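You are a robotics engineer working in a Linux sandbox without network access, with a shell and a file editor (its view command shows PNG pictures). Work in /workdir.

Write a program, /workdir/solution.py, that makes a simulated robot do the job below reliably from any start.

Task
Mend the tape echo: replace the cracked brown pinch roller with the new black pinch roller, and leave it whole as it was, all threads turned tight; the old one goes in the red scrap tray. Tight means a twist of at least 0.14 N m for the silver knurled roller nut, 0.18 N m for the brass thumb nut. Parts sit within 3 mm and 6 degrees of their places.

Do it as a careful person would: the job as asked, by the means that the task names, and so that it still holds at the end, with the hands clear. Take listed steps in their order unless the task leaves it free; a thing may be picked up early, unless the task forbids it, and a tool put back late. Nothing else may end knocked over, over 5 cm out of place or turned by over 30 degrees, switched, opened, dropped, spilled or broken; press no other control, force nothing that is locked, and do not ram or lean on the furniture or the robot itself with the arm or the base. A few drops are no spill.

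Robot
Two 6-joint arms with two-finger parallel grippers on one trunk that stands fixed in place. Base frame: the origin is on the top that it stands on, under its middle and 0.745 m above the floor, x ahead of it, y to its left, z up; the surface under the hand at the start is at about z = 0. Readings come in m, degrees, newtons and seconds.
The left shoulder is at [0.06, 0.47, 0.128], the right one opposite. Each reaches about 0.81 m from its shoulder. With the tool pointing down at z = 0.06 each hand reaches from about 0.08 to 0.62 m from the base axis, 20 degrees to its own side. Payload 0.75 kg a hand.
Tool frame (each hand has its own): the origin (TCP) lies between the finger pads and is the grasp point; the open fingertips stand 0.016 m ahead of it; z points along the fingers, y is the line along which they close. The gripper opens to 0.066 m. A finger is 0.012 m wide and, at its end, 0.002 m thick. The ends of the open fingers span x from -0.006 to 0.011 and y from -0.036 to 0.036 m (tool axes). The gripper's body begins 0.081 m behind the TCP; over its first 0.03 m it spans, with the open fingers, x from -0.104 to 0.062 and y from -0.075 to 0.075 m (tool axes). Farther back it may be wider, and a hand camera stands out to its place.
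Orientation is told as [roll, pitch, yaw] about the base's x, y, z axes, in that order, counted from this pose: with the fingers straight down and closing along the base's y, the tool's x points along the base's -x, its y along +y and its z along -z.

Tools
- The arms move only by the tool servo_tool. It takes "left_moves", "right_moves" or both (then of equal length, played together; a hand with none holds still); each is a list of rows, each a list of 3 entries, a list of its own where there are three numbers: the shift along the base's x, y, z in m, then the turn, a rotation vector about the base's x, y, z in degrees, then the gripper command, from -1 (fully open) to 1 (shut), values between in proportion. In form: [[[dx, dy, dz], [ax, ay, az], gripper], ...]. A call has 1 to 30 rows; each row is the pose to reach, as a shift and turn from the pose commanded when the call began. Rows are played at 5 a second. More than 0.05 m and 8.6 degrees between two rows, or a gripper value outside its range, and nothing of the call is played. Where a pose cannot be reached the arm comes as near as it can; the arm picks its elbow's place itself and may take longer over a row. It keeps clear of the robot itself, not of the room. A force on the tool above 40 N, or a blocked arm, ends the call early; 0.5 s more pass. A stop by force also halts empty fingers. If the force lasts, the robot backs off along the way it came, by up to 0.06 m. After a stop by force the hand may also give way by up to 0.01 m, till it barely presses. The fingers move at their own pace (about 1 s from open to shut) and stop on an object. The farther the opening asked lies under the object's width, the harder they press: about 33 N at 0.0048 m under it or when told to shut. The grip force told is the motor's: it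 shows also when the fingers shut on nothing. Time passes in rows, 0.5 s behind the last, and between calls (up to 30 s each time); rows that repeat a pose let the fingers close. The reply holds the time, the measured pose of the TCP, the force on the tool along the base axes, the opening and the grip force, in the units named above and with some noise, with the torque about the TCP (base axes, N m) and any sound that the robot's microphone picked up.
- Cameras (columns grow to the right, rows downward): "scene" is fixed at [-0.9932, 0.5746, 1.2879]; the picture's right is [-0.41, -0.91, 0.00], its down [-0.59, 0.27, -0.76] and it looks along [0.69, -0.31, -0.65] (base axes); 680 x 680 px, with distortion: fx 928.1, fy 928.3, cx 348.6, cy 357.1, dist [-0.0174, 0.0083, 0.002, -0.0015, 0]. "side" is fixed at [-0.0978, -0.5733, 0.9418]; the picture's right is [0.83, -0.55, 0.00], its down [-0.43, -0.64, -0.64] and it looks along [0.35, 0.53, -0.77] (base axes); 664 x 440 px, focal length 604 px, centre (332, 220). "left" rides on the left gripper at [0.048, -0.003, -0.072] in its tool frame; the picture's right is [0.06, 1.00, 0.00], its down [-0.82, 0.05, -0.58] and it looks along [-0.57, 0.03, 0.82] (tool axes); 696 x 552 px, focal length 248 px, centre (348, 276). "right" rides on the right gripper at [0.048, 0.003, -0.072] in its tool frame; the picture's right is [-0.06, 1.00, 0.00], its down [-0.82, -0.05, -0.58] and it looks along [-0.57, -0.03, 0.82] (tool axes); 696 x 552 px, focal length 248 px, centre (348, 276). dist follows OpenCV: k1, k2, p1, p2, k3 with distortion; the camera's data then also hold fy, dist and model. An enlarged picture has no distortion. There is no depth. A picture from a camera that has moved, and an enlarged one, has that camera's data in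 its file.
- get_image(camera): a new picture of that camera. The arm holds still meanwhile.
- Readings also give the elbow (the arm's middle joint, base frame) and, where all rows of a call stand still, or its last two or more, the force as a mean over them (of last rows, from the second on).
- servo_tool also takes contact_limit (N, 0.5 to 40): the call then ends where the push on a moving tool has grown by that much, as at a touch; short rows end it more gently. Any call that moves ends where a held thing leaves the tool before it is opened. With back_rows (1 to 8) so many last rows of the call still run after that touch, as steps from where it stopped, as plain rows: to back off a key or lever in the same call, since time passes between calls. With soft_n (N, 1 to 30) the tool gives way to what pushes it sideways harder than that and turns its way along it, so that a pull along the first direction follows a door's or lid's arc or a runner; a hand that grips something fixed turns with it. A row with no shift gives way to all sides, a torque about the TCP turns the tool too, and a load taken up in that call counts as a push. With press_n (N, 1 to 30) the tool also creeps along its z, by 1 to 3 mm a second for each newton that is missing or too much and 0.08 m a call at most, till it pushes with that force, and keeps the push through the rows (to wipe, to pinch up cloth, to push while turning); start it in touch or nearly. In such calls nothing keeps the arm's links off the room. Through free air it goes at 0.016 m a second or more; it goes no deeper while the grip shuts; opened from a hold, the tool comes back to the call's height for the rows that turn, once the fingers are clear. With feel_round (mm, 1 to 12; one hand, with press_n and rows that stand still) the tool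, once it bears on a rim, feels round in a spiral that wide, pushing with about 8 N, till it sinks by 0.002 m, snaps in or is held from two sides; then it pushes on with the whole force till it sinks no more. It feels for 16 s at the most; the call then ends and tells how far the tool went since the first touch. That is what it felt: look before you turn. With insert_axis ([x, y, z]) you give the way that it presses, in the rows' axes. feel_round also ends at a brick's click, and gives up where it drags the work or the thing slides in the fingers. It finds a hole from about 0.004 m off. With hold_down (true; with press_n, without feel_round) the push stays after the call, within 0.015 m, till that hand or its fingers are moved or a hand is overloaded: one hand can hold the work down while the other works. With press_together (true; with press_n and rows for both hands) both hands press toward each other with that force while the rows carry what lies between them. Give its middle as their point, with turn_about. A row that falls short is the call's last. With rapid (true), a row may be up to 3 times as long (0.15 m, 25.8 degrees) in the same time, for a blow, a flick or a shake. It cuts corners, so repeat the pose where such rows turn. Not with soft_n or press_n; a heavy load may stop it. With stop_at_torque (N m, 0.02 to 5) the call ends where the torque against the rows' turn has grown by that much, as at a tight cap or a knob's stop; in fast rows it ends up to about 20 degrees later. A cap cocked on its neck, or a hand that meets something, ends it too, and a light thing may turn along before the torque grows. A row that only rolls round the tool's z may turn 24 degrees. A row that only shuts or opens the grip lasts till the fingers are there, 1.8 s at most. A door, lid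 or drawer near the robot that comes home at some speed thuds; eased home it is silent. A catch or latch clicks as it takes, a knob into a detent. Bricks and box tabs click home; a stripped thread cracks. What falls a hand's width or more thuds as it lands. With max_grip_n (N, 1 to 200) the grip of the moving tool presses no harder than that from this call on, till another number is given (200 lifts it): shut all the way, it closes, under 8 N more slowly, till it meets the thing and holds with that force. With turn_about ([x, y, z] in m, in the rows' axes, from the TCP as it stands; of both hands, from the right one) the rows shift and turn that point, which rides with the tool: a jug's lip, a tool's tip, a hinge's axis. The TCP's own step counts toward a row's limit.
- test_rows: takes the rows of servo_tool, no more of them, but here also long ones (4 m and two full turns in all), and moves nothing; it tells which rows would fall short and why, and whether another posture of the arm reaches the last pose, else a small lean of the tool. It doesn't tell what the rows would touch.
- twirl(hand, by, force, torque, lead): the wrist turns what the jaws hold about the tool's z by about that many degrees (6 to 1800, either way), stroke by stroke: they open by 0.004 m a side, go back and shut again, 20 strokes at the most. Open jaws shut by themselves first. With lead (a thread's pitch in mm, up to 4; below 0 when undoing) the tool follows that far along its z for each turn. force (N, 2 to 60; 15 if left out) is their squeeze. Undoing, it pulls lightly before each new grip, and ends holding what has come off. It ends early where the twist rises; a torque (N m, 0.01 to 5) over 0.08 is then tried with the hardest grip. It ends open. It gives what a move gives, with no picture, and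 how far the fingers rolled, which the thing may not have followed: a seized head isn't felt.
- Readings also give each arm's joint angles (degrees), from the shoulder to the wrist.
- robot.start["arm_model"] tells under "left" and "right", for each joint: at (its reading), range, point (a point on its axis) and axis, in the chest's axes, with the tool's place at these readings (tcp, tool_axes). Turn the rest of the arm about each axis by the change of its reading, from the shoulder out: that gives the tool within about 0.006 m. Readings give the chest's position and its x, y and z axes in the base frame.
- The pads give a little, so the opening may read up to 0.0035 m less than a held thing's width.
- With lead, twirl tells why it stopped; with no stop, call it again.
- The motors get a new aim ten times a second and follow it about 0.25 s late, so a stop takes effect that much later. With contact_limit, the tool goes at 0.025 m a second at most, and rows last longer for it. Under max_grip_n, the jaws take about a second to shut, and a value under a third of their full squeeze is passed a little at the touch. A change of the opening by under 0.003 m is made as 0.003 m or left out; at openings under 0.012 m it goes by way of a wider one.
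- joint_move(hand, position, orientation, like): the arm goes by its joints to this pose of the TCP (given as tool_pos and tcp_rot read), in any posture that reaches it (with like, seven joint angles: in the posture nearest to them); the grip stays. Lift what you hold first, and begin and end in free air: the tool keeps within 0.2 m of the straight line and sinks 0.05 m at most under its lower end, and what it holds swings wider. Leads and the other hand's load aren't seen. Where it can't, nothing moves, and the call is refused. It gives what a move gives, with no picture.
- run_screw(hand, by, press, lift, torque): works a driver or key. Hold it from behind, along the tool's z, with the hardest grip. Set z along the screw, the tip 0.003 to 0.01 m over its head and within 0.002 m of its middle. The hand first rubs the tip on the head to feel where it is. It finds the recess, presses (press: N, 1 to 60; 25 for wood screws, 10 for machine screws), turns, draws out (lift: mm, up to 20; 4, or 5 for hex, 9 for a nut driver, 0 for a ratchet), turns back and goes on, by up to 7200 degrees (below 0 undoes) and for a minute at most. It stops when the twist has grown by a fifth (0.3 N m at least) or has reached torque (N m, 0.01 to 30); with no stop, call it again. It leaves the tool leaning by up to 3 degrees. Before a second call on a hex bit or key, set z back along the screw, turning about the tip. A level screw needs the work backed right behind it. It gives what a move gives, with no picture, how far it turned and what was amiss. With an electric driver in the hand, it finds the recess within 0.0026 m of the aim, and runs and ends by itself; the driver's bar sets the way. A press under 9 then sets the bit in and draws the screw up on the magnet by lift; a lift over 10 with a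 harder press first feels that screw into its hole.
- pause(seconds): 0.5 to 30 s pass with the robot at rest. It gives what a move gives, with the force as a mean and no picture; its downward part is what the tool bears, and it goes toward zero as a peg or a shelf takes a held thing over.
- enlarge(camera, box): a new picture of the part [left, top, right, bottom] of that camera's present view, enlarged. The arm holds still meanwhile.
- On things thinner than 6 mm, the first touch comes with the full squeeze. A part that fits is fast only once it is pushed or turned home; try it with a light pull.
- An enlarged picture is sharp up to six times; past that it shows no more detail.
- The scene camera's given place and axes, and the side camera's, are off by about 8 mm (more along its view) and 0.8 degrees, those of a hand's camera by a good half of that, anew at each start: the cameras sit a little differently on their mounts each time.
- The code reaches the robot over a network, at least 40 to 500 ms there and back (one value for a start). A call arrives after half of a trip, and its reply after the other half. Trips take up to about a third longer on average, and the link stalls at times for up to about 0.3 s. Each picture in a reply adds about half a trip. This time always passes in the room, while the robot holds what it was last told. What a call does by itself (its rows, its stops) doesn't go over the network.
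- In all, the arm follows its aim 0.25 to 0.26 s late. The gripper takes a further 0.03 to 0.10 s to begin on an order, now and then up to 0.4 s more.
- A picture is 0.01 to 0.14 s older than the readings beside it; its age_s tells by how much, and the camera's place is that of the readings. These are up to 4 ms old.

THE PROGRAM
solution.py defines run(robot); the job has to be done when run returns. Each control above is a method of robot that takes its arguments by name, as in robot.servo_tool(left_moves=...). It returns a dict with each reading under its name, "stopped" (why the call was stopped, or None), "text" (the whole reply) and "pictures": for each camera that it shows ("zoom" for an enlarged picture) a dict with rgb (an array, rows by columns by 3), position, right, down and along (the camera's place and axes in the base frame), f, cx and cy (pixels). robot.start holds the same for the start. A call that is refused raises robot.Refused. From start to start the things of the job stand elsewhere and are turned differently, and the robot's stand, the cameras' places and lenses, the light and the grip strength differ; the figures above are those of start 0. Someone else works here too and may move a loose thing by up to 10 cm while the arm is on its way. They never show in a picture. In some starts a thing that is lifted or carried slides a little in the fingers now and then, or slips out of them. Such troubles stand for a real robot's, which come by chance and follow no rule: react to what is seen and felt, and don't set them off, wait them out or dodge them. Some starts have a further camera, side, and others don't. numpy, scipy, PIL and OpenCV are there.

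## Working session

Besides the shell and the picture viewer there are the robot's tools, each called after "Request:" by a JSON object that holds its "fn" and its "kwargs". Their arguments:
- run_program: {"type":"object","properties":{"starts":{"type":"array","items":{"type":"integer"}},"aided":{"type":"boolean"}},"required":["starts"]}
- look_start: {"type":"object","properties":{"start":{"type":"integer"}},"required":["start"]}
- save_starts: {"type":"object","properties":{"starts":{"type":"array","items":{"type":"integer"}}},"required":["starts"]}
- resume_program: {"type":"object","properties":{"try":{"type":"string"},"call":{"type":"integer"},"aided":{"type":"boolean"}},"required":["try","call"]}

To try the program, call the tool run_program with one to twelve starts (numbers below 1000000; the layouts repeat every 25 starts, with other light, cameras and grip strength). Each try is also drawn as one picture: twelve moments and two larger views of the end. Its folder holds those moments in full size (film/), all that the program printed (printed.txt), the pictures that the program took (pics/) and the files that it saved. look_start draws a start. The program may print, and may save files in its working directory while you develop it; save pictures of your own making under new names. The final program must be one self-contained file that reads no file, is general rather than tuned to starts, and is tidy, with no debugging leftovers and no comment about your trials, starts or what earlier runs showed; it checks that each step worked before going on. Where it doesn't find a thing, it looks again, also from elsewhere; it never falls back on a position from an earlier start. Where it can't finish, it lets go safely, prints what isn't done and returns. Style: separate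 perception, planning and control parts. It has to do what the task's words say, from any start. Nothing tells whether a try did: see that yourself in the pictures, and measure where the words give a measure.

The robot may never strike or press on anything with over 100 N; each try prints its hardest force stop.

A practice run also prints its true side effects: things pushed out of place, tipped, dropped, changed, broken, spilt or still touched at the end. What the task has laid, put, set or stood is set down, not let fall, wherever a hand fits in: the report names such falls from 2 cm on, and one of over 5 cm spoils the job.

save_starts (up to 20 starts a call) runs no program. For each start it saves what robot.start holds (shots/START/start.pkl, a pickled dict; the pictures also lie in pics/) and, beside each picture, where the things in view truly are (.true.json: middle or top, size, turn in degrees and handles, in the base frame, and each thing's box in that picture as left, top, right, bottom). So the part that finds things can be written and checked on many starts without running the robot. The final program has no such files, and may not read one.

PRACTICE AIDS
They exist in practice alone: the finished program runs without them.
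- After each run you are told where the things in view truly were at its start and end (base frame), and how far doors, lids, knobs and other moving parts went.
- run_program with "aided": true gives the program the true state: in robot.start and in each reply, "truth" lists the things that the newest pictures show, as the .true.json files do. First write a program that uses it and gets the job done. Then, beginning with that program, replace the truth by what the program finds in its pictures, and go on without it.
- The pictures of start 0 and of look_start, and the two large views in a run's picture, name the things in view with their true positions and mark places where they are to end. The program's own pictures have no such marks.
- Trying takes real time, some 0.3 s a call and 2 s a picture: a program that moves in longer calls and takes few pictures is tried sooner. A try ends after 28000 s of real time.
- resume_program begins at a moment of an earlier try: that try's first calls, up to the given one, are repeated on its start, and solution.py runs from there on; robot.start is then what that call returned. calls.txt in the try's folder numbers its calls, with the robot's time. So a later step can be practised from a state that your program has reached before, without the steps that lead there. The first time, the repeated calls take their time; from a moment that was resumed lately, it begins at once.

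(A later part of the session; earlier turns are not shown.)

```bash
cd /workdir && cat src/g_work.py
```

```text
# ======================================================================
# Control: what one hand can do, checking by sight and by feel
# ======================================================================

# Places in the base frame from which a hand surveys its side of the table, and where it rests.
LOOKOUTS = {"right": ((0.24, -0.17), (0.36, -0.40), (0.30, -0.58), (0.35, -0.17), (0.16, -0.20), (0.26, -0.04),
                      (0.44, -0.45), (0.40, -0.66)),
            "left": ((0.28, 0.22), (0.30, 0.08), (0.38, 0.30), (0.20, 0.14), (0.32, 0.45), (0.42, 0.16))}
RESTS = {"right": (0.30, -0.45, 0.30), "left": (0.28, 0.42, 0.30)}
LOOKOUT_HEIGHT, LOOKOUT_PITCH = 0.29, 0.25

# Places over the deck, and rolls of the wrist, at which the right arm's joints are gauged.
GAUGING_VIEWS = (((-0.01, -0.05, 0.22), 50), ((-0.02, 0.01, 0.20), 150),
                 ((0.0, -0.07, 0.19), -50), ((-0.01, -0.02, 0.19), -150))

# How far aside from where its pins are seen a part is tried on them, one after the other.
PROBES = np.vstack([np.zeros((2, 3)), ring((0, 0, 0), 0.0013, 6)[[0, 3, 1, 4, 2, 5], :3],
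                    ring((0, 0, 0), 0.0025, 10)[:, :3]])

# A box that is seen so near its own pose can only be sitting on its pins.
SEATED = np.array([0.004, 0.004, 0.0015, 0.05, 0.05, 0.05])

STROKE = 165.0             # the wrist rolls between plus and minus so many degrees
TWIST_MARGIN = 0.09        # N m for the friction and the noise in the wrist's reading


class Worker:
    """A hand and its camera at work on the bench."""

    def __init__(self, robot, side, bench):
        self.hand, self.bench = Hand(robot, side), bench
        self.shunned = []      # tool poses at which taking a part has failed
        self.sure = False      # whether the newest picture fixed the hand at the deck
        self.astray = False    # whether the deck has to be searched for anew

    # ---- moving about

    def travel(self, goal):
        """Goes up, over and down to a pose in free air."""
        hand = self.hand
        height = passing_height(hand, goal, self.bench)
        if hand.position[2] < height - 0.002:
            hand.move(hand.eased(at_height(hand.pose, height)), speed=0.012 if hand.load else 0.025)
        if hand.adrift:
            hand.anchor()
        over = [hand.eased(at_height(goal, height))] if goal[2, 3] < height else []
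        hand.move(*over, goal, speed=0.028 if hand.load else 0.035)
        if hand.miss(goal) > 0.015:
            hand.adrift = True
            raise Setback("the arm fell short")

    def lookout(self, place):
        return self.hand.eased(self.hand.frame @ down_pose((*place, LOOKOUT_HEIGHT), 0, LOOKOUT_PITCH))

    def views_of(self, point, height):
        views = [plan_view(self.hand, np.array(point, float), height, side) for side in (0, 1.6, -1.6)]
        return [view for view in views if view is not None]

    def resting_pose(self):
        return self.hand.frame @ down_pose(RESTS[self.hand.side], 0)

    def rest(self):
        self.travel(self.resting_pose())

    def back_off(self):
        """Gets clear of whatever the hand was at, keeping hold of a load."""
        if self.hand.load:
            self.hand.move(self.hand.eased(raised(self.hand.pose, 0.02)), speed=0.012)
        else:
            self.let_go()

    # ---- seeing

    def find_mount(self, view):
        """Finds how the camera sits on the hand, from where it sees the open fingers."""
        hand = self.hand
        hand.anchor()
        hand.move(view)
        fit = Fit(hand.look(masked=False), finger_edges, inv(hand.told_mount),
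                  [0.005, 0.004, 0.006, 0.006, 0.006, 0.006], hand.told_mount[:3, 3]).search(COARSE[1:]).refine()
        if fit.share < 0.7:
            raise Setback("the fingers are not in sight")
        hand.mount = inv(fit.pose)

    def _adopt(self, fit):
        """Takes the hand's pose from a fit of the deck."""
        fit.picture.camera = inv(fit.pose)
        self.hand.frame = fit.picture.camera @ inv(self.hand.modelled @ self.hand.mount)

    def see_deck(self, picture):
        for spread, blurs, share in (([0.002] * 3 + [0.012] * 3, FINE, 0.62), ([0.01] * 3 + [0.05] * 3, COARSE, 0.75)):
            fit = fit_in(picture, self.bench.deck_model, np.eye(4), spread, self.hand.position, blurs)
            if fit.share > share and fit.matched > 25 and fit.doubt < 0.0028:
                self._adopt(fit)
                return True
        return False

    def search_deck(self, views):
        hand = self.hand
        for view in views:
            hand.move(hand.eased(at_height(hand.pose, max(hand.position[2], 0.26))), view)
            picture = hand.look()
            fit = find_deck(picture, self.bench, carry(hand.frame, grid((0.08, 0.55), (-0.5, 0.3), 0.012)))
            if fit:
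                self._adopt(fit)
                self.astray = False
                return
        raise Setback("the tape echo is not in sight")

    def insist_on_deck(self):
        if not self.sure:
            self.astray = True
            raise Setback("the tape echo is not where it was")

    def calibrate(self, views):
        """Finds the joints' offsets from how the deck looks from here and from some more views."""
        hand, sightings, mount = self.hand, [], self.hand.mount
        deck = inv(hand.frame)

        def misses(x):
            level = flat_pose((deck[0, 3] + x[6], deck[1, 3] + x[7], 0), yaw_of(deck) + x[8])
            off = [twist(hand.arm.forward(joints + x[:6])[0], level @ camera @ inv(pose((*x[9:], 0)) @ mount))
                   for joints, camera in sightings]
            return np.r_[(off / np.repeat([0.001, 0.008], 3)).ravel(),
                         x / [0.02, 0.015, 0.02, 0.05, 0.05, 0.04, 0.04, 0.04, 0.1, 0.001, 0.0005]]

        for view in [None] + views:
            if view is not None:
                hand.move(hand.eased(view))
            picture = hand.look()
            if self.see_deck(picture):
                sightings.append((hand.joints, picture.camera))
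                found = least_squares(misses, np.zeros(11), loss="soft_l1").x
                hand.offsets, hand.mount = found[:6], pose((*found[9:], 0)) @ mount
                hand.frame = picture.camera @ inv(hand.modelled @ hand.mount)
        if len(sightings) < 2:
            raise Setback("the tape echo could not be measured")

    def see_load(self, picture):
        """Measures how the load sits in the fingers.

        One picture tells its depth only roughly, so that is taken as known unless it has shifted.
        """
        hand, part = self.hand, self.hand.load
        guess = hand.pose @ hand.held
        fit = fit_part(picture, part, guess, 0.002, 0.0001, 0.03, share=0.5)
        if not fit or abs(guess[:3, :3] @ fit.state[:3] @ hand.pose[:3, 0]) > 0.0012:
            fit = (fit_part(picture, part, guess, 0.002, 0.002, 0.05)
                   or fit_part(picture, part, guess, 0.006, 0.005, 0.25, COARSE[2:]))
        if fit:
            hand.held = inv(hand.pose) @ fit.place
        if isinstance(part, Disc) and self.holds_square:
            top = carry(hand.held, (0, 0, part.height))
            hand.held = pose(top, FINGERS_DOWN) @ pose((0, 0, -part.height))
        picture.cover(carry(hand.pose @ hand.held, part.hull()))

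    @property
    def holds_square(self):
        return lean_of(self.hand.held) < np.radians(5)

    def observe(self):
        """Takes a picture and corrects by it the load's place in the fingers and the hand's place at the deck."""
        picture = self.hand.look()
        if self.hand.load:
            self.see_load(picture)
        self.sure = DECK_BODY.gaps(self.hand.position)[0] < 0.06 and self.see_deck(picture)
        return picture

    def _note(self, part, place):
        """Notes a part's pose, evened out where it plainly lies flat or on its pin."""
        if isinstance(part, Tray):
            standing = at_height(levelled(place), 0)
            self.hand.frame, place = standing @ inv(place) @ self.hand.frame, standing
        elif isinstance(part, Box) and (abs(twist(place, part.home)) < SEATED).all():
            place = part.home
        elif lean_of(place) < np.radians(7 if isinstance(part, Disc) else 2):
            place = levelled(place @ pose((0, 0, part.height))) @ pose((0, 0, -part.height))
            support = self.bench.support(place[None, :3, 3], part)[0]
            if norm((place - part.home)[:2, 3]) < 0.003:
                support = part.home[2, 3]
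            if support > 0 and abs(place[2, 3] - support) < (0.003 if isinstance(part, Disc) else 0.0012):
                place = at_height(place, support)
        part.pose = place

    def see(self, part):
        """Looks whether a part is about where it is thought to be, and notes where it is."""
        picture = self.observe()
        if part.on_pins:
            self.insist_on_deck()
        fit = (fit_part(picture, part, part.pose, 0.003, 0.001 if self.sure else 0.004, 0.05)
               or fit_part(picture, part, part.pose, 0.012, 0.005, 0.2, COARSE[2:]))
        if fit:
            self._note(part, fit.place)
        else:
            part.forget()
        return bool(fit)

    def spot(self, part, picture, around):
        """Searches the newest picture for a part, checking each likely place in an enlarged picture."""
        for guess in likely_poses(picture, part, self.bench, around, 0.3):
            times = min(6, 42 * norm(guess[:3, 3] - picture.camera[:3, 3]) / picture.f / part.extent.max())
            close = self.hand.enlarge(picture, guess[:3, 3], times) if times > 1.3 else picture
            fit = fit_part(close, part, guess, 0.006, 0.006, 0.2, COARSE, share=0.68)
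            if fit and (isinstance(part, Box) or abs(fit.place - guess)[2, 3] < 0.012):
                self._note(part, fit.place)
                return True
        return False

    def survey(self, part, count):
        """Maps the bare table from the first lookouts, and finds a part on it."""
        for place in LOOKOUTS[self.hand.side][:count]:
            self.travel(self.lookout(place))
            picture = self.hand.look()
            self.bench.table.add(picture)
            if part.pose is None:
                self.spot(part, picture, self.hand.position)

    def search(self, part):
        """Looks for a part from above where it last was, and then from all over this side of the table."""
        views = [self.lookout(place) for place in LOOKOUTS[self.hand.side]]
        if part.last_pose is not None:
            last = part.last_pose[:3, 3]
            views = self.views_of(last * [1, 1, 0], 0.3) + sorted(views, key=lambda view: norm(view[:3, 3] - last))
        for view in views:
            self.travel(view)
            if self.spot(part, self.observe(), view[:3, 3]):
                return True
        return False

    # ---- taking and leaving

    def can_take(self, part):
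        return plan_grip(self.hand, part, part.pose, self.bench) is not None

    def reach_for(self, part, roll=0.0):
        """Brings the open fingers around a part."""
        hand = self.hand
        hand.open_to(part.width + SPARE)
        for _ in range(4):
            expected = part.pose
            plan = plan_grip(hand, part, expected, self.bench, self.shunned, roll)
            if not plan:
                raise Setback(f"the {hand.side} hand has no way to take the {part.name}")
            grip = inv(expected) @ plan[0]
            self.travel(hand.eased(backed(plan[0], 0.05)))
            self._confirm(part)
            near = norm(twist(part.pose, expected) * np.repeat([1, 0.06], 3)) < 0.012
            if near and best_tool(hand, [(part.pose @ grip, 0)], part, part.pose, self.bench):
                break
        else:
            raise Setback(f"the {part.name} is hard to get at")
        hand.settle(backed(part.pose @ grip, part.grip_depth + 0.006), 0.001)
        self._confirm(part)
        goal = part.pose @ grip
        hand.settle(backed(goal, part.grip_depth + 0.005), 0.0007)
        self.shunned.append(goal)
        if hand.advance(goal[:3, 3] - hand.position, 0.008) > 0.004:
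            raise Setback(f"the fingers met something at the {part.name}")
        hand.settle(goal, 0.0006, 3)

    def _confirm(self, part):
        if not self.see(part):
            raise Setback(f"the {part.name} is not where it was")

    def close_on(self, part, force):
        self.hand.grip(0, force)
        if abs(self.hand.opening - part.width) > 0.003:
            raise Setback(f"the fingers did not close on the {part.name}")
        self.shunned.clear()

    def take(self, part):
        if isinstance(part, Nut) and part.on_pins:
            self.unscrew(part)
        else:
            self.reach_for(part)
            self.close_on(part, part.SQUEEZE)
            self.hand.take_up(part)

    def _tool_over(self, place, height, roll):
        """The pose of the tool that holds the load so high above a pose."""
        plan = plan_put(self.hand, place, self.bench, roll)
        if not plan:
            raise Setback(f"the {self.hand.side} hand has no way to put the {self.hand.load.name} there")
        return raised(plan[0], height)

    def line_up(self, place, hover, tolerance, roll=0.0):
        """Brings the load to just above a pose, and corrects that by sight."""
        hand = self.hand
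        self.travel(hand.eased(self._tool_over(place, hover + 0.005, roll)))
        for last in (False, False, False, False, True):
            self.observe()
            goal = place @ inv(hand.held)
            if isinstance(hand.load, Disc):
                goal = place @ flat_pose((0, 0, 0), yaw_of(hand.pose) - yaw_of(goal)) @ inv(hand.held)
            goal = raised(goal, hover)
            if last or hand.miss(goal) < 1.5 * tolerance:
                break
            hand.settle(goal, tolerance)

    def lower_to(self, height, step=0.005):
        """Lowers the load till it is at a height or is held up; gives how far above that height it is."""
        above = (self.hand.pose @ self.hand.held)[2, 3] - height
        return self.hand.advance((0, 0, -above), step, 0.001) if above > 0 else above

    def let_go(self):
        """Leaves the load, if there is one, and draws the fingers back."""
        hand = self.hand
        if hand.load:
            hand.unload()
        if hand.command > 0.99:
            hand.grip(hand.opening + SPARE)
        hand.move(hand.eased(backed(hand.pose, 0.05)), speed=0.015)

    def put(self, place):
        """Sets the load down on a level surface and looks that it stays there."""
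        part = self.hand.load
        self.line_up(place, 0.012, 0.0015)
        if self.lower_to(place[2, 3] - (0.0005 if self.sure else 0.008), 0.004) > 0.018:
            raise Setback(f"something is in the way of the {part.name}")
        self.let_go()
        self.see(part)

    def lay_aside(self):
        place = plan_rest(self.hand, self.hand.load, self.bench)
        if place is None:
            raise Setback(f"there is no room to lay the {self.hand.load.name} aside")
        self.put(place)

    def probes(self, roll=0.0):
        """Lowers the load at its pins again and again, each time a little elsewhere; yields when it sinks in."""
        part = self.hand.load
        for aside in PROBES:
            self.line_up(pose(aside) @ part.home, part.perch - part.home[2, 3] + 0.0025, 0.0003, roll)
            self.insist_on_deck()
            if isinstance(part, Nut) and not self.holds_square:
                raise Setback(f"the {part.name} has tipped in the fingers")
            if self.lower_to(part.perch - 0.005, 0.003) < 0.0032:
                yield
        raise Setback(f"the {part.name} does not go on")

    def slip_on(self, height):
        """Lowers the load onto its pins till it is at a height."""
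        for _ in self.probes():
            if self.lower_to(height, 0.007) < 0.002:
                return

    def install(self, part):
        """Puts a part in its own place, makes it fast and looks that it sits there."""
        if isinstance(part, Nut):
            if self.hand.load:
                self.start_thread(part)
            else:
                self.reach_for(part)
            self.screw_down(part)
        elif part is self.bench.cover:
            self.slip_on(part.home[2, 3] + 0.0025)
            self.hand.press(28)
        else:
            self.slip_on(part.home[2, 3])
        self.let_go()
        if not (self.see(part) and part.at_home):
            raise Setback(f"the {part.name} is not in its place")

    # ---- threads

    def sight_pin(self, nut, roll):
        """Looks past the held nut at its pin, from nearly where it will be lowered, and notes where that stands."""
        self.travel(self.hand.eased(self._tool_over(nut.home, 0.024, roll) @ pose((-0.02, 0, 0))))
        tip = find_pin(self.observe(), nut)
        if self.sure and tip is not None:
            nut.home = at_height(pose(tip), nut.home[2, 3])

    def regrip(self, nut, to):
        """Opens the fingers, rolls the wrist back and centres the hand on a nut again."""
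        hand = self.hand
        hand.open_to(nut.width + 0.009)
        hand.roll(to, wait=1)
        self.observe()
        hand.settle(down_pose(nut.position + [0, 0, GRIP_HEIGHT], yaw_of(hand.pose)), 0.0007, 3)

    def stroke(self, to, **options):
        """Rolls the wrist to an angle, following the thread; gives the turns made and whether the twist rose."""
        hand = self.hand
        before = hand.joints[5]
        stop = hand.roll(to, lift=Nut.PITCH * (before - np.radians(to)) / (2 * np.pi), **options)
        return abs(hand.joints[5] - before) / (2 * np.pi), bool(stop)

    def comes_away(self, pull=0.004):
        """Pulls lightly at what the fingers grip, and goes back if it is fast."""
        hand, gripping = self.hand, self.hand.pose
        for _ in range(2):
            hand.nudge(raised(hand.pose, pull), learn=False)
            if hand.position[2] > gripping[2, 3] + 0.003:
                return True
        hand.move(gripping, learn=False)
        return False

    def unscrew(self, nut):
        """Turns a nut off its thread, and ends holding it."""
        hand = self.hand
        self.reach_for(nut, np.radians(STROKE - 15))
        turns = nut.turns
        for _ in range(14):
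            self.close_on(nut, 30 if turns < 1 else 20)
            turns += self.stroke(-STROKE)[0]
            nut.pose = nut.undone_by(turns)
            held = inv(hand.pose) @ nut.pose
            spare = turns - nut.TURNS - 0.4
            if spare > 0 and self.comes_away(min(0.004 + 0.0015 * spare, 0.009)):
                nut.pose = hand.pose @ held
                hand.take_up(nut)
                return
            self.regrip(nut, STROKE)
        raise Setback(f"the {nut.name} does not come off")

    def start_thread(self, nut):
        """Sets the held nut on its pin and turns it till it stays there."""
        hand, roll = self.hand, np.radians(15 - STROKE)
        self.sight_pin(nut, roll)
        for _ in self.probes(roll):
            hand.bear_down(0.004)
            made, _ = self.stroke(STROKE, may_stop=True, stop_at_torque=0.1)
            if not self.comes_away():
                hand.unload().pose = nut.undone_by(nut.TURNS - made)
                return

    def screw_down(self, nut):
        """Runs a nut down its thread and turns it tight; takes it off again if it binds."""
        turns = nut.turns
        for _ in range(12):
            nut.pose = nut.undone_by(turns)
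            self.regrip(nut, -STROKE)
            self.close_on(nut, 20)
            if turns > nut.TURNS - 2:
                self.hand.bear_down(0.003)
            made, stiff = self.stroke(STROKE, rate=23.5 if turns > 2 else 12, may_stop=True, stop_at_torque=0.1)
            turns -= made
            if stiff and turns < 2.4 and self.tighten(nut):
                nut.pose = nut.home
                return
        self.let_go()
        self.unscrew(nut)
        raise Setback(f"the {nut.name} does not get tight")

    def tighten(self, nut):
        """Turns on in small steps till the wrist reads the twist asked, and its own friction on top."""
        hand, wanted, twists = self.hand, nut.tight + TWIST_MARGIN, [0.0] * 3
        hand.grip(0, 33)
        while len(twists) < 30 and np.degrees(hand.joints[5]) < STROKE + 3:
            hand.roll(np.degrees(hand.joints[5] + hand.lead[5]) + (1.2 if twists[-1] < wanted + 0.04 else 0))
            twists.append(hand.torque)
            if np.mean(twists[-3:]) >= wanted:
                return True
        return False
```

```bash
cd /workdir && cat src/f_hand.py
```

```text
# ======================================================================
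# Control: one arm, its true pose and its motions
# ======================================================================

ROW_TURN = np.radians(6)
ROLL_RANGE = np.radians(170)


class Setback(Exception):
    """Something went wrong that a new attempt may mend."""


class Kinematics:
    """The arm's six turning joints, from the model that the robot tells.

    The left arm mirrors the right one; its angles are counted so that both turn the same way.
    """

    JOINTS = [0, 1, 3, 4, 5, 6]

    def __init__(self, start, side):
        model = start["arm_model"][side]
        chest = pose(start["chest position"], np.array(start["chest axes"]).T)
        self.senses = np.array([-1, 1, 1, -1, 1, -1]) if side == "left" else np.ones(6)
        axes = np.array(model["axis"])[self.JOINTS] @ chest[:3, :3].T * self.senses[:, None]
        self.axes = axes / np.linalg.norm(axes, axis=1)[:, None]
        self.points = carry(chest, np.array(model["point"])[self.JOINTS])
        self.rest = self.angles(model["at"])
        self.limits = np.sort([self.angles(ends) for ends in np.transpose(model["range"])], axis=0).T
        self.limits[5] = -np.inf, np.inf
        self.tool = chest @ pose(model["tcp"], Rotation.from_matrix(np.array(model["tool_axes"]).T).as_matrix())
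        self.shoulder = self.points[1]

    def angles(self, readings):
        return np.radians(readings)[self.JOINTS] * self.senses

    def forward(self, joints):
        """The tool's pose and the Jacobian."""
        chain, points, axes = np.eye(4), [], []
        for point, axis, rotation in zip(self.points, self.axes, turn(self.axes * (joints - self.rest)[:, None])):
            points.append(carry(chain, point))
            axes.append(chain[:3, :3] @ axis)
            chain = chain @ pose(point - rotation @ point, rotation)
        tool = chain @ self.tool
        return tool, np.hstack([np.cross(axes, tool[:3, 3] - np.array(points)), axes]).T

    def inverse(self, goal, joints):
        """The joint angles near the given ones that come closest to a pose."""
        for _ in range(40):
            tool, jacobian = self.forward(joints)
            step = np.linalg.solve(jacobian.T @ jacobian + 1e-5 * np.eye(6), jacobian.T @ twist(goal, tool))
            joints = np.clip(joints + step / max(1, abs(step).max() / 0.4), *self.limits.T)
            if abs(step).max() < 1e-5:
                break
        return joints


class Friction:
    """Learns, joint by joint, the command's lead at which the joint is at ease (its sag) and the play around that.

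    Both grow with the lever by which the arm's weight bears on the joint.
    """

    SAG = np.radians([0, -1.13, -0.37, 0, 0, 0])
    PLAY = np.radians([0.17, 1.01, 0.44, 0.12, 0.19, 0.18])
    LEVER = np.array([0, 0.4, 0.28, 0, 0, 0])
    GROWTH = np.radians([(0, 0), (-3.35, 1.65), (-2, 1), (0, 0), (0, 0), (0, 0)])

    def __init__(self, arm):
        self.arm = arm
        self.state = np.stack([self.SAG, self.PLAY], 1)
        self.covariance = np.array([np.diag([(0.4 * play) ** 2, (0.25 * play) ** 2]) for play in self.PLAY])

    def _at(self, joints):
        return self.state + self.GROWTH * (abs(self.arm.forward(joints)[1][2]) - self.LEVER)[:, None]

    def lead(self, joints, push=0.0):
        sag, play = self._at(joints).T
        return sag + push * np.clip(play, 0.3 * self.PLAY, 2.5 * self.PLAY)

    def forget(self, share):
        self.covariance[:, 0, 0] += (share * self.PLAY) ** 2

    def learn(self, joints, push, lead):
        """Takes in the leads at which the joints that were pushed one way came to rest."""
        expected = self._at(joints)
        for j in np.flatnonzero(push):
            covariance, sense = self.covariance[j], np.array([1.0, push[j]])
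            covariance += np.diag([(0.06 * self.PLAY[j]) ** 2, (0.03 * self.PLAY[j]) ** 2])
            gain = covariance @ sense / (sense @ covariance @ sense + (0.15 * self.PLAY[j]) ** 2)
            self.state[j] += gain * (lead[j] - sense @ expected[j])
            covariance -= np.outer(gain, sense @ covariance)


class Hand:
    """One arm. Its poses are true ones in the deck's frame: the readings corrected by what its camera saw."""

    def __init__(self, robot, side):
        self.robot, self.side = robot, side
        self.arm = Kinematics(robot.start, side)
        self.friction = Friction(self.arm)
        self.offsets = np.zeros(6)      # true joint angles less their readings
        self.frame = np.eye(4)          # takes the robot's base frame to the deck's
        self.command = -1.0
        self.load, self.held = None, np.eye(4)
        self._take(robot.start)
        self.aim, self.adrift = self.read, True
        self.told_mount = inv(self.read) @ Picture(robot.start["pictures"][side]).told
        self.mount = self.told_mount

    # ---- readings

    def _take(self, reply):
        self.reply = reply
        rotation = Rotation.from_euler("xyz", self._reading("tcp_rot"), degrees=True).as_matrix()
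        self.read = pose(self._reading("tool_pos"), rotation @ FINGERS_DOWN)
        self.joints = self.arm.inverse(self.read, self.arm.angles(self._reading("joint angles")))
        return reply

    def _reading(self, name):
        return self.reply[f"{self.side}_{name}"]

    @property
    def opening(self):
        return self._reading("gripper_width")

    @property
    def unloaded(self):
        return norm(self.force) < 6

    @property
    def force(self):
        """The force on the tool along the deck's axes."""
        return self.frame[:3, :3] @ self._reading("ft_force")

    @property
    def torque(self):
        """The twist that the hand exerts in the sense that turns a nut on."""
        return -np.dot(self._reading("moment"), self.read[:3, 2])

    @property
    def modelled(self):
        """The pose in the base frame that the readings and the joints' offsets give."""
        return self.arm.forward(self.joints + self.offsets)[0]

    @property
    def pose(self):
        return self.frame @ self.modelled

    @property
    def position(self):
        return self.pose[:3, 3]

    @property
    def shoulder(self):
        return carry(self.frame, self.arm.shoulder)

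    @property
    def lead(self):
        """How far each joint's command lies ahead of the joint."""
        return self.arm.inverse(self.aim, self.joints) - self.joints

    # ---- reach

    def _joints_for(self, goal, near):
        return self.arm.inverse(inv(self.frame) @ goal, near + self.offsets) - self.offsets

    def bearing(self, place):
        return np.arctan2(*(place[:2] - self.shoulder[:2])[::-1])

    def roll_at(self, goal):
        """About the angle of the wrist's last joint at a pose."""
        return wrap(self.bearing(goal[:3, 3]) - yaw_of(goal))

    @property
    def span(self):
        """The wider of the fingers' opening and the opening that they are about to take."""
        return max(self.opening, (1 - self.command) / 2 * FULL_OPENING)

    def reaches(self, goal, opening=None):
        """Whether the arm can take a pose, within its joints' ranges and clear of the robot's body."""
        bearing = wrap(self.bearing(goal[:3, 3]) - yaw_of(self.frame))
        joints = self._joints_for(goal, np.array([bearing, 0, 1.4, 0, 1.5, self.roll_at(goal)]))
        miss = twist(goal, self.frame @ self.arm.forward(joints + self.offsets)[0])
        inside = (joints > self.arm.limits[:, 0] + 0.03) & (joints < self.arm.limits[:, 1] - 0.03)
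        gripper = carry(self.arm.forward(joints + self.friction.lead(joints))[0], gripper_points(opening or self.span))
        return (norm(miss[:3]) < 0.001 and norm(miss[3:]) < 0.01 and inside.all() and joints[2] > np.radians(17)
                and abs(wrap(joints[5])) <= ROLL_RANGE and clearance(gripper, ROBOT_BODY) > 0)

    def eased(self, goal):
        """A pose in free air, with the fingers swung outward as far as the arm's reach demands."""
        bearing = self.bearing(goal[:3, 3])
        for angle in np.radians(np.arange(0, 46, 3)):
            leaning = twisted(goal, np.r_[0, 0, 0, angle * np.sin(bearing), -angle * np.cos(bearing), 0])
            if self.reaches(leaning):
                return leaning
        return goal

    @property
    def focus(self):
        """The point in the tool's frame that has to be right: the fingertips, or the mouth of the load."""
        return carry(self.held, self.load.mouth) if self.load else np.array([0, 0, FINGERTIP])

    def error(self, goal):
        """The twist to a goal, its shift taken at the focus."""
        return twist(goal @ pose(self.focus), self.pose @ pose(self.focus))

    def miss(self, goal):
        """The distance to a goal, with height and turns counting for less than sideways shifts."""
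        lever = self.load.half.max() if self.load else 0.03
        return norm(self.error(goal) * [1, 1, 0.3, 0.005, 0.005, lever])

    # ---- pictures

    def look(self, masked=True):
        picture = Picture(self.robot.get_image(camera=self.side)["pictures"][self.side])
        picture.camera = self.pose @ self.mount
        return self._masked(picture) if masked else picture

    def enlarge(self, picture, point, times):
        """An enlarged picture of what the newest picture shows around a point."""
        size = np.array(picture.clear.shape[::-1])
        corner = np.clip(picture.project(point) - size / times / 2, 0, size - size / times)
        box = [int(edge) for edge in np.r_[corner, corner + size / times]]
        close = Picture(self.robot.enlarge(camera=self.side, box=box)["pictures"]["zoom"])
        close.camera = picture.camera @ inv(picture.told) @ close.told
        return self._masked(close)

    def _masked(self, picture):
        for hull in finger_hulls(self.opening):
            picture.cover(carry(self.pose, hull))
        return picture

    # ---- motions

    def play(self, steps, may_stop=False, **options):
        """Plays rows, given as twists from the commanded pose, and keeps track of that pose."""
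        rows = [[step[:3].tolist(), np.degrees(step[3:]).tolist(), self.command] for step in steps]
        stop = self._take(self.robot.servo_tool(**{f"{self.side}_moves": rows}, **options))["stopped"]
        if stop or "press_n" in options:
            self.aim, self.adrift = self.read, True
        else:
            self.aim = twisted(self.aim, steps[-1])
        if self.load and self.opening < self.load.width - 0.005:
            lost = self.unload()
            lost.forget()
            raise Setback(f"the {lost.name} slipped out of the fingers")
        if stop and not may_stop:
            raise Setback(stop)
        return stop

    def anchor(self):
        """Makes the commanded pose known again, by commanding one outright. For free air only."""
        easy = self.arm.forward(self.joints + self.friction.lead(self.joints))[0]
        angles = np.round(Rotation.from_matrix(easy[:3, :3] @ FINGERS_DOWN).as_euler("xyz", degrees=True), 1)
        position = np.round(easy[:3, 3], 4)
        self._take(self.robot.joint_move(hand=self.side, position=position.tolist(), orientation=angles.tolist(),
                                         like=self._reading("joint angles")))
        self.aim = pose(position, Rotation.from_euler("xyz", angles, degrees=True).as_matrix() @ FINGERS_DOWN)
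        self.adrift = False

    def move(self, *goals, speed=0.035, learn=True):
        """Goes along straight legs, by so many metres a row, leading each joint through its friction."""
        path, here = [self.joints], self.pose
        for goal in goals:
            if len(path) > 1:
                path.append(path[-1])
            path += self._leg(here, goal, path[-1], speed)
            here = goal
        self._follow(path, learn)

    def _leg(self, start, goal, joints, speed):
        """The joint angles along a straight leg, with the wrist rolling the way that its range allows."""
        leg, marks = twist(goal, start), [joints]
        count = int(np.ceil(max(norm(leg[:3]) / speed, norm(leg[3:]) / ROW_TURN, 1e-6)))
        for k in range(1, count + 1):
            marks.append(self._joints_for(twisted(start, leg * k / count), marks[-1]))
        marks = np.array(marks)
        detour = np.clip(wrap(marks[-1, 5]), -ROLL_RANGE, ROLL_RANGE) - marks[-1, 5]
        marks[:, 5] += np.linspace(0, detour, count + 1)
        rows = max(count, int(np.ceil((2 * np.pi - norm(leg[3:])) / ROW_TURN))) if abs(detour) > np.pi else count
        at = np.linspace(0, count, rows + 1)[1:]
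        return list(np.stack([np.interp(at, np.arange(count + 1), joint) for joint in marks.T], 1))

    def _follow(self, path, learn):
        steps = np.diff(path, axis=0)
        pushes = np.sign(steps) * (abs(steps) > np.radians(0.03))
        aims = [joints + self.friction.lead(joints, push) for joints, push in zip(path[1:], pushes)]
        peak = aims[-1]
        aims += [peak, peak, path[-1] + self.friction.lead(path[-1])]
        while aims:
            steps, here = [], self.aim
            for aim in (self.arm.forward(joints)[0] for joints in aims[:26]):
                gap = twist(aim, here)
                count = int(np.ceil(max(norm(gap[:3]) / 0.049, norm(gap[3:]) / np.radians(8.4), 1e-6)))
                steps += [twist(twisted(here, gap * k / count), self.aim) for k in range(1, count + 1)]
                here = aim
                aims.pop(0)
                if len(steps) >= 26:
                    break
            self.play(steps)
        self.friction.forget(min(0.3, 0.5 * abs(path[-1] - path[0]).max()))
        if learn and self.unloaded and (abs(path[-1] - self.joints) < self.friction.PLAY + 0.005).all():
            self.friction.learn(self.joints, pushes[-1], peak - self.joints)

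    def nudge(self, goal, slack=0.0, learn=True, relax=True):
        """Takes a small step to a goal: up or down by the shoulder, sideways by the wrist with its little friction."""
        error = (self.error(goal).reshape(2, 3) @ self.frame[:3, :3]).ravel()
        tool, jacobian = self.arm.forward(self.joints + self.offsets)
        jacobian[:3] += np.cross(jacobian[3:].T, tool[:3, :3] @ self.focus).T
        rows, used = ([0, 1, 2, 5], [1, 3, 4, 5]) if abs(error[2]) > slack else ([0, 1, 5], [3, 4, 5])
        step = np.zeros(6)
        step[used] = 0.9 * np.linalg.lstsq(jacobian[np.ix_(rows, used)], error[rows], rcond=0.05)[0]
        push = np.sign(step) * (abs(step) > np.radians([0, 0.03, 0, 0.04, 0.04, 0.15]))
        before, kept = self.joints, self.joints + self.lead
        peak, easy = [np.where(push, before + step + self.friction.lead(before, way), kept) for way in (push, 0)]
        self.play([twist(self.arm.forward(aim)[0], self.aim) for aim in (peak, peak, peak, easy if relax else peak)])
        if learn and self.unloaded:
            stuck = (self.joints - before) * push < np.minimum(0.2 * abs(step), np.radians(0.04))
            self.friction.learn(before, push, peak - self.joints + stuck * push * np.radians(0.15))

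    def settle(self, goal, tolerance=0.0004, tries=5):
        """Brings the tool to a goal that is near."""
        for _ in range(tries):
            error = self.error(goal)
            if norm(error[:3]) > 0.004 or norm(error[3:5]) > np.radians(1.3):
                self.move(goal, speed=0.012)
            elif self.miss(goal) > tolerance:
                self.nudge(goal, 2 * tolerance)
            else:
                break

    def advance(self, shift, step=0.005, overshoot=0.0):
        """Goes by a shift in steps so short that the soft arm presses only lightly on what it meets.

        Gives the distance that was left when it was held up.
        """
        start, length = self.pose, norm(shift)
        way, done, stalls = np.asarray(shift) / length, 0.0, 0
        while done < length - 0.0007 and stalls < (2 if length - done > 0.0015 else 1):
            wanted = min(done + step, length + overshoot) + 0.002 * stalls
            goal = twisted(start, np.r_[way * wanted, 0, 0, 0])
            if length < 0.008 and overshoot < 0.003:
                self.nudge(goal, learn=False)
            else:
                self.move(goal, speed=0.004, learn=False)
            before, done = done, (self.position - start[:3, 3]) @ way
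            share = (done - before) / (wanted - before)
            if share < 0.5 and self.force @ way < -10:
                break
            stalls = stalls + 1 if share < 0.25 else 0
        return length - done

    def bear_down(self, depth):
        """Leans on what is under the hand, so that it follows that far down if it gives way."""
        self.nudge(raised(self.pose, -depth), learn=False, relax=False)

    def press(self, force):
        """Pushes along the fingers for a moment."""
        self.play([np.zeros(6)] * 15, may_stop=True, press_n=force)

    def roll(self, to, rate=23.5, wait=0, lift=0.0, **options):
        """Turns the wrist's last joint, and nothing else, to an angle in degrees."""
        by = np.radians(to) - self.joints[5] - self.lead[5]
        count = max(1, int(np.ceil(abs(by) / np.radians(rate))))
        steps = [np.r_[0, 0, lift, self.aim[:3, 2] * by] * k / count for k in range(1, count + 1)]
        return self.play([np.zeros(6)] * wait + steps, **options)

    # ---- the fingers

    def open_to(self, opening):
        """Sets the opening that the fingers take with the next motion."""
        self.command = float(np.clip(1 - 2 * opening / FULL_OPENING, -1, 1))

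    def grip(self, opening, force=None):
        self.open_to(opening)
        self.play([np.zeros(6)], **({"max_grip_n": force} if force else {}))

    def take_up(self, part):
        self.load, self.held = part, inv(self.pose) @ part.pose
        part.forget()

    def unload(self):
        part, self.load = self.load, None
        part.pose = self.pose @ self.held
        return part
```

```bash
cd /workdir && cat src/e_plan.py src/a_head.py
```

```text
# ======================================================================
# Planning: grips, places and ways that are clear and within reach
# ======================================================================

SPARE = 0.014              # how much wider than a part the fingers open
GRIP_HEIGHT = 0.018        # the TCP above a disc's lower face
LID_PITCH = np.radians(14)  # lets the camera see the deck's front edge past the held lid

# Places on the deck's top where a disc can wait: clear of the lid, and under it.
OUTER_SLOTS = ((-0.085, -0.060), (-0.085, -0.110))
INNER_SLOTS = ((-0.043, 0.028), (0.040, 0.028), (-0.043, -0.075), (0.040, -0.075), (-0.043, 0.075),
               (0.040, 0.075), (-0.030, 0.113), (0.030, 0.113), (0.030, -0.113))


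def grips(part):
    """The ways to hold a part: tool poses in its frame, each with its cost."""
    if isinstance(part, Lid):
        middle = (0, 0, part.height + 0.012)
        return [(down_pose(middle, yaw, pitch) @ pose((-0.003, 0, -0.008)), cost)
                for yaw, pitch, cost in ((0, LID_PITCH, 0), (0, 0, 3), (0, -0.4, 4), (np.pi, -LID_PITCH, 5))]
    if isinstance(part, Box):
        return [(down_pose((0, 0, part.height - 0.004), yaw, pitch), 6 * abs(pitch))
                for yaw in (np.pi / 2, -np.pi / 2) for pitch in (0, 0.3, -0.3)]
    ways = []
    for pitch in np.radians(np.arange(-48, 49, 12)):
        tool = down_pose((0, 0, part.height / 2), 0, pitch) @ pose((-0.004 * (pitch != 0), 0, 0))
        lowest = carry(tool, BLADE_TIP)[:, 2].min()
        tool = backed(tool, (GRIP_HEIGHT - FINGERTIP - lowest) / np.cos(pitch))
        ways += [(flat_pose((0, 0, 0), yaw) @ tool, 1.5 * (pitch != 0) + abs(pitch))
                 for yaw in np.radians(np.arange(0, 360, 10))]
    return ways


def best_tool(hand, options, part, place, bench, roll=0.0):
    """Of tool poses with costs at a part's place, the cheapest that is clear and within reach, with its cost."""
    tools = np.array([tool for tool, _ in options])
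    opening = min(part.width + SPARE, FULL_OPENING)
    points = gripper_points(opening) @ tools[:, :3, :3].transpose(0, 2, 1) + tools[:, None, :3, 3]
    solids = [solid for solid in bench.solids(part) if solid.gaps(tools[0, :3, 3])[0] < 0.2] or [DECK_BODY]
    beside = np.linalg.norm(points - tools[:, None, :3, 3], axis=2) < 0.05
    floor = np.where(beside, carry(place, part.hull())[:, 2].min() + 0.0005, 0.012)
    free = (clearance(points, solids) > 0.0005) & (points[..., 2] > floor).all(1)
    crowding = np.clip(1 - clearance(points + [0, 0, 0.006], solids) / 0.0075, 0, 1)
    costs = [cost + 1.5 * lean_of(tool) + 3 * crowded + 0.2 * abs(hand.roll_at(tool) - roll)
             for (tool, cost), crowded in zip(options, crowding)]
    for k in np.argsort(costs):
        tool = tools[k]
        if free[k] and tool[2, 2] < -np.cos(np.radians(50)):
            approach = np.vstack([points[k] - back * tool[:3, 2] for back in (0.015, 0.03, 0.05)])
            if clearance(approach, solids) > 0 and all(hand.reaches(raised(tool, up), opening) for up in (0, 0.02)):
                return tool, costs[k]
    return None


def plan_grip(hand, part, place, bench, shunned=(), roll=0.0):
    """How to take a part at a pose, away from the tool poses at which that has failed."""
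    options = [(place @ grip, cost) for grip, cost in grips(part)]
    for failed in shunned:
        options = [(tool, cost + 2 * (tool[:3, 1] @ failed[:3, 1]) ** 8) for tool, cost in options]
    return best_tool(hand, options, part, place, bench, roll)


def plan_put(hand, place, bench, roll=0.0):
    """How to hold the load so that it is just above a pose; a disc may lie turned any way."""
    yaws = np.radians(np.arange(0, 360, 15)) if isinstance(hand.load, Disc) else [0]
    options = [(place @ flat_pose((0, 0, 0.003), yaw) @ inv(hand.held), 0) for yaw in yaws]
    return best_tool(hand, options, hand.load, place, bench, roll)


def free_slots(part, bench):
    """The places on the deck where a disc can wait without being in the way."""
    needs_lid_on = part in bench.thumb_nuts or bench.lid.at_home
    places = [pose((*slot, DECK_TOP)) for slot in OUTER_SLOTS + (() if needs_lid_on else INNER_SLOTS)]
    others = [other for other in bench.parts if other is not part and other.pose is not None]
    return [place for place in places
            if all(other.gaps(place[:3, 3])[0] > part.radius + 0.012 or other.top < DECK_TOP for other in others)]


def table_spots(hand, part, bench):
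    """Poses on the bare table that have room for a part, the handiest first."""
    places = hand.shoulder * [1, 1, 0] + grid((-0.52, 0.52), (-0.52, 0.52), 0.012)
    distance = np.linalg.norm((places - hand.shoulder)[:, :2], axis=1)
    places = places[(distance > 0.2) & (distance < 0.5) & (bench.table.room_at(places) > part.extent.min())]
    others = [other for other in bench.parts if other is not part and other.pose is not None]
    inside = grid(*np.outer(part.extent, (-1, 1)), 0.012)
    spots = []
    for yaw in np.radians([0, 20, -20, 45, -45, 70, -70]) if isinstance(part, Box) else [0]:
        points = places[:, None] + carry(flat_pose((0, 0, 0), yaw), inside)
        room = bench.table.room_at(points).min(1)
        for other in others + [DECK_BODY]:
            wanted = 0.045 if other is bench.new_roller else 0.015
            room = np.minimum(room, other.gaps(points)[0].min(1) - wanted)
        cost = np.linalg.norm(places, axis=1) + 0.03 * abs(yaw) + 12 * np.clip(0.035 - room, 0, 1)
        spots += [(cost[k], flat_pose(places[k], yaw)) for k in np.flatnonzero(room > 0.008)]
    return [spot for _, spot in sorted(spots, key=lambda spot: spot[0])[:300:5]]


def hinders(hand, part, place, bench):
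    """Whether a part laid at a place would make the new roller harder to take."""
    roller = bench.new_roller
    if part is roller or roller.pose is None or roller.on_pins:
        return False
    before, after = [plan_grip(hand, roller, roller.pose, state) for state in (bench, bench.supposing(part, place))]
    return bool(before) and (not after or after[1] > before[1] + 0.3)


def plan_rest(hand, part, bench):
    """Where to lay the load aside so that the same hand can take it again."""
    slots = free_slots(part, bench) if isinstance(part, Disc) else []
    slots.sort(key=lambda place: norm(place[:3, 3] - hand.position) + 0.1 * (tuple(place[:2, 3]) in OUTER_SLOTS))
    for places in (lambda: slots, lambda: table_spots(hand, part, bench)):
        for place in places():
            if plan_put(hand, place, bench):
                again = plan_grip(hand, part, place, bench)
                if again and again[1] < 2.2 and not hinders(hand, part, place, bench):
                    return place
    return None


def plan_handover(giver, taker, part, bench):
    """The place on the deck where one hand best leaves its load for the other."""
    offers = []
    for place in free_slots(part, bench):
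        put = plan_put(giver, place, bench)
        grip = put and plan_grip(taker, part, place, bench)
        if grip:
            offers.append((put[1] + grip[1] + 3 * norm(place[:3, 3] - taker.shoulder), place))
    return min(offers, key=lambda offer: offer[0])[1] if offers else None


def plan_view(hand, target, height, side):
    """A pose from which the camera, so high above a point, sees it clear of the fingers; or None.

    side is the angle by which the hand is turned out of the arm's plane.
    """
    bearing = hand.bearing(target)
    upright = down_pose((0, 0, 0), bearing + side)[:3, :3]
    clear = upright @ [-0.15, 0, 1]
    for short in sorted(np.arange(-0.2, 0.3, 0.02), key=abs):
        sight = np.array([short * np.cos(bearing), short * np.sin(bearing), -height])
        rotation = Rotation.align_vectors([sight], [clear])[0].as_matrix() @ upright
        view = pose(target - sight - rotation @ hand.mount[:3, 3], rotation)
        if hand.reaches(view):
            return view
    return None


def passing_height(hand, goal, bench):
    """How high the TCP has to be for the gripper and its load to pass over everything on the way."""
    points = gripper_points(hand.span)
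    if hand.load:
        points = np.vstack([points, carry(hand.held, hand.load.hull()), hand.held[:3, 3]])
    start = hand.pose
    leg = twist(goal, start)
    rolled = hand.roll_at(goal) - hand.joints[5]
    if abs(rolled) > np.pi:
        spins = [-rolled * share for share in np.linspace(0, 1, 40)]
        tools = [twisted(start, np.r_[leg[:3] * k / 39, 0, 0, spin]) for k, spin in enumerate(spins)]
    else:
        tools = [twisted(start, leg * share) for share in np.linspace(0, 1, 12 + int(norm(leg[:2]) / 0.01))]
    swept = np.vstack([carry(at_height(tool, 0), points) for tool in tools])
    floor = np.full(len(swept), 0.035 if norm(leg[:2]) > 0.04 else -0.01)
    for solid in bench.solids():
        near = solid.gaps(swept * [1, 1, 0] + [0, 0, solid.position[2]])[0] < 0.012
        floor[near] = np.maximum(floor[near], solid.top)
    return (floor - swept[:, 2]).max() + 0.009
"""Mend the tape echo: swap its pinch roller and close it up again."""
from copy import copy
from functools import partial

import cv2
import numpy as np
from scipy.optimize import least_squares
from scipy.spatial.transform import Rotation

# ======================================================================
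# Geometry
# ======================================================================

FINGERS_DOWN = np.diag([-1.0, 1.0, -1.0])


def pose(position=(0, 0, 0), rotation=None):
    matrix = np.eye(4)
    matrix[:3, 3] = position
    if rotation is not None:
        matrix[:3, :3] = rotation
    return matrix


def turn(rotvec):
    return Rotation.from_rotvec(rotvec).as_matrix()


def rotvec(matrix):
    return Rotation.from_matrix(matrix[:3, :3]).as_rotvec()


def flat_pose(position, yaw):
    return pose(position, turn([0, 0, yaw]))


def down_pose(position, yaw, pitch=0.0):
    """A tool pose with the fingers down; a pitch swings them back under the camera."""
    return pose(position, turn([0, 0, yaw]) @ turn([0, pitch, 0]) @ FINGERS_DOWN)


def yaw_of(matrix):
    return np.arctan2(-matrix[0, 1], matrix[1, 1])


def levelled(matrix):
    return flat_pose(matrix[:3, 3], yaw_of(matrix))


def lean_of(matrix):
    """The angle between a pose's z axis and the vertical line."""
    return np.arccos(min(1.0, abs(matrix[2, 2])))


def inv(matrix):
    return np.linalg.inv(matrix)


def carry(matrix, points):
    return np.asarray(points, float) @ matrix[:3, :3].T + matrix[:3, 3]


def twist(goal, now):
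    """The shift and the rotation vector that take one pose to another."""
    return np.r_[goal[:3, 3] - now[:3, 3], rotvec(goal[:3, :3] @ now[:3, :3].T)]


def twisted(matrix, step):
    return pose(matrix[:3, 3] + step[:3], turn(step[3:]) @ matrix[:3, :3])


def raised(matrix, height):
    return pose(matrix[:3, 3] + [0, 0, height], matrix[:3, :3])


def backed(tool, distance):
    """A tool pose drawn back along the fingers."""
    return tool @ pose((0, 0, -distance))


def at_height(matrix, height):
    return raised(matrix, height - matrix[2, 3])


def grid(xs, ys, step, z=0.0):
    x, y = np.meshgrid(*[np.arange(low, high + step / 2, step) for low, high in (xs, ys)], indexing="ij")
    return np.stack([x.ravel(), y.ravel(), np.full(x.size, z)], 1)


def norm(vector):
    return float(np.linalg.norm(vector))


def wrap(angle):
    return (angle + np.pi) % (2 * np.pi) - np.pi
```

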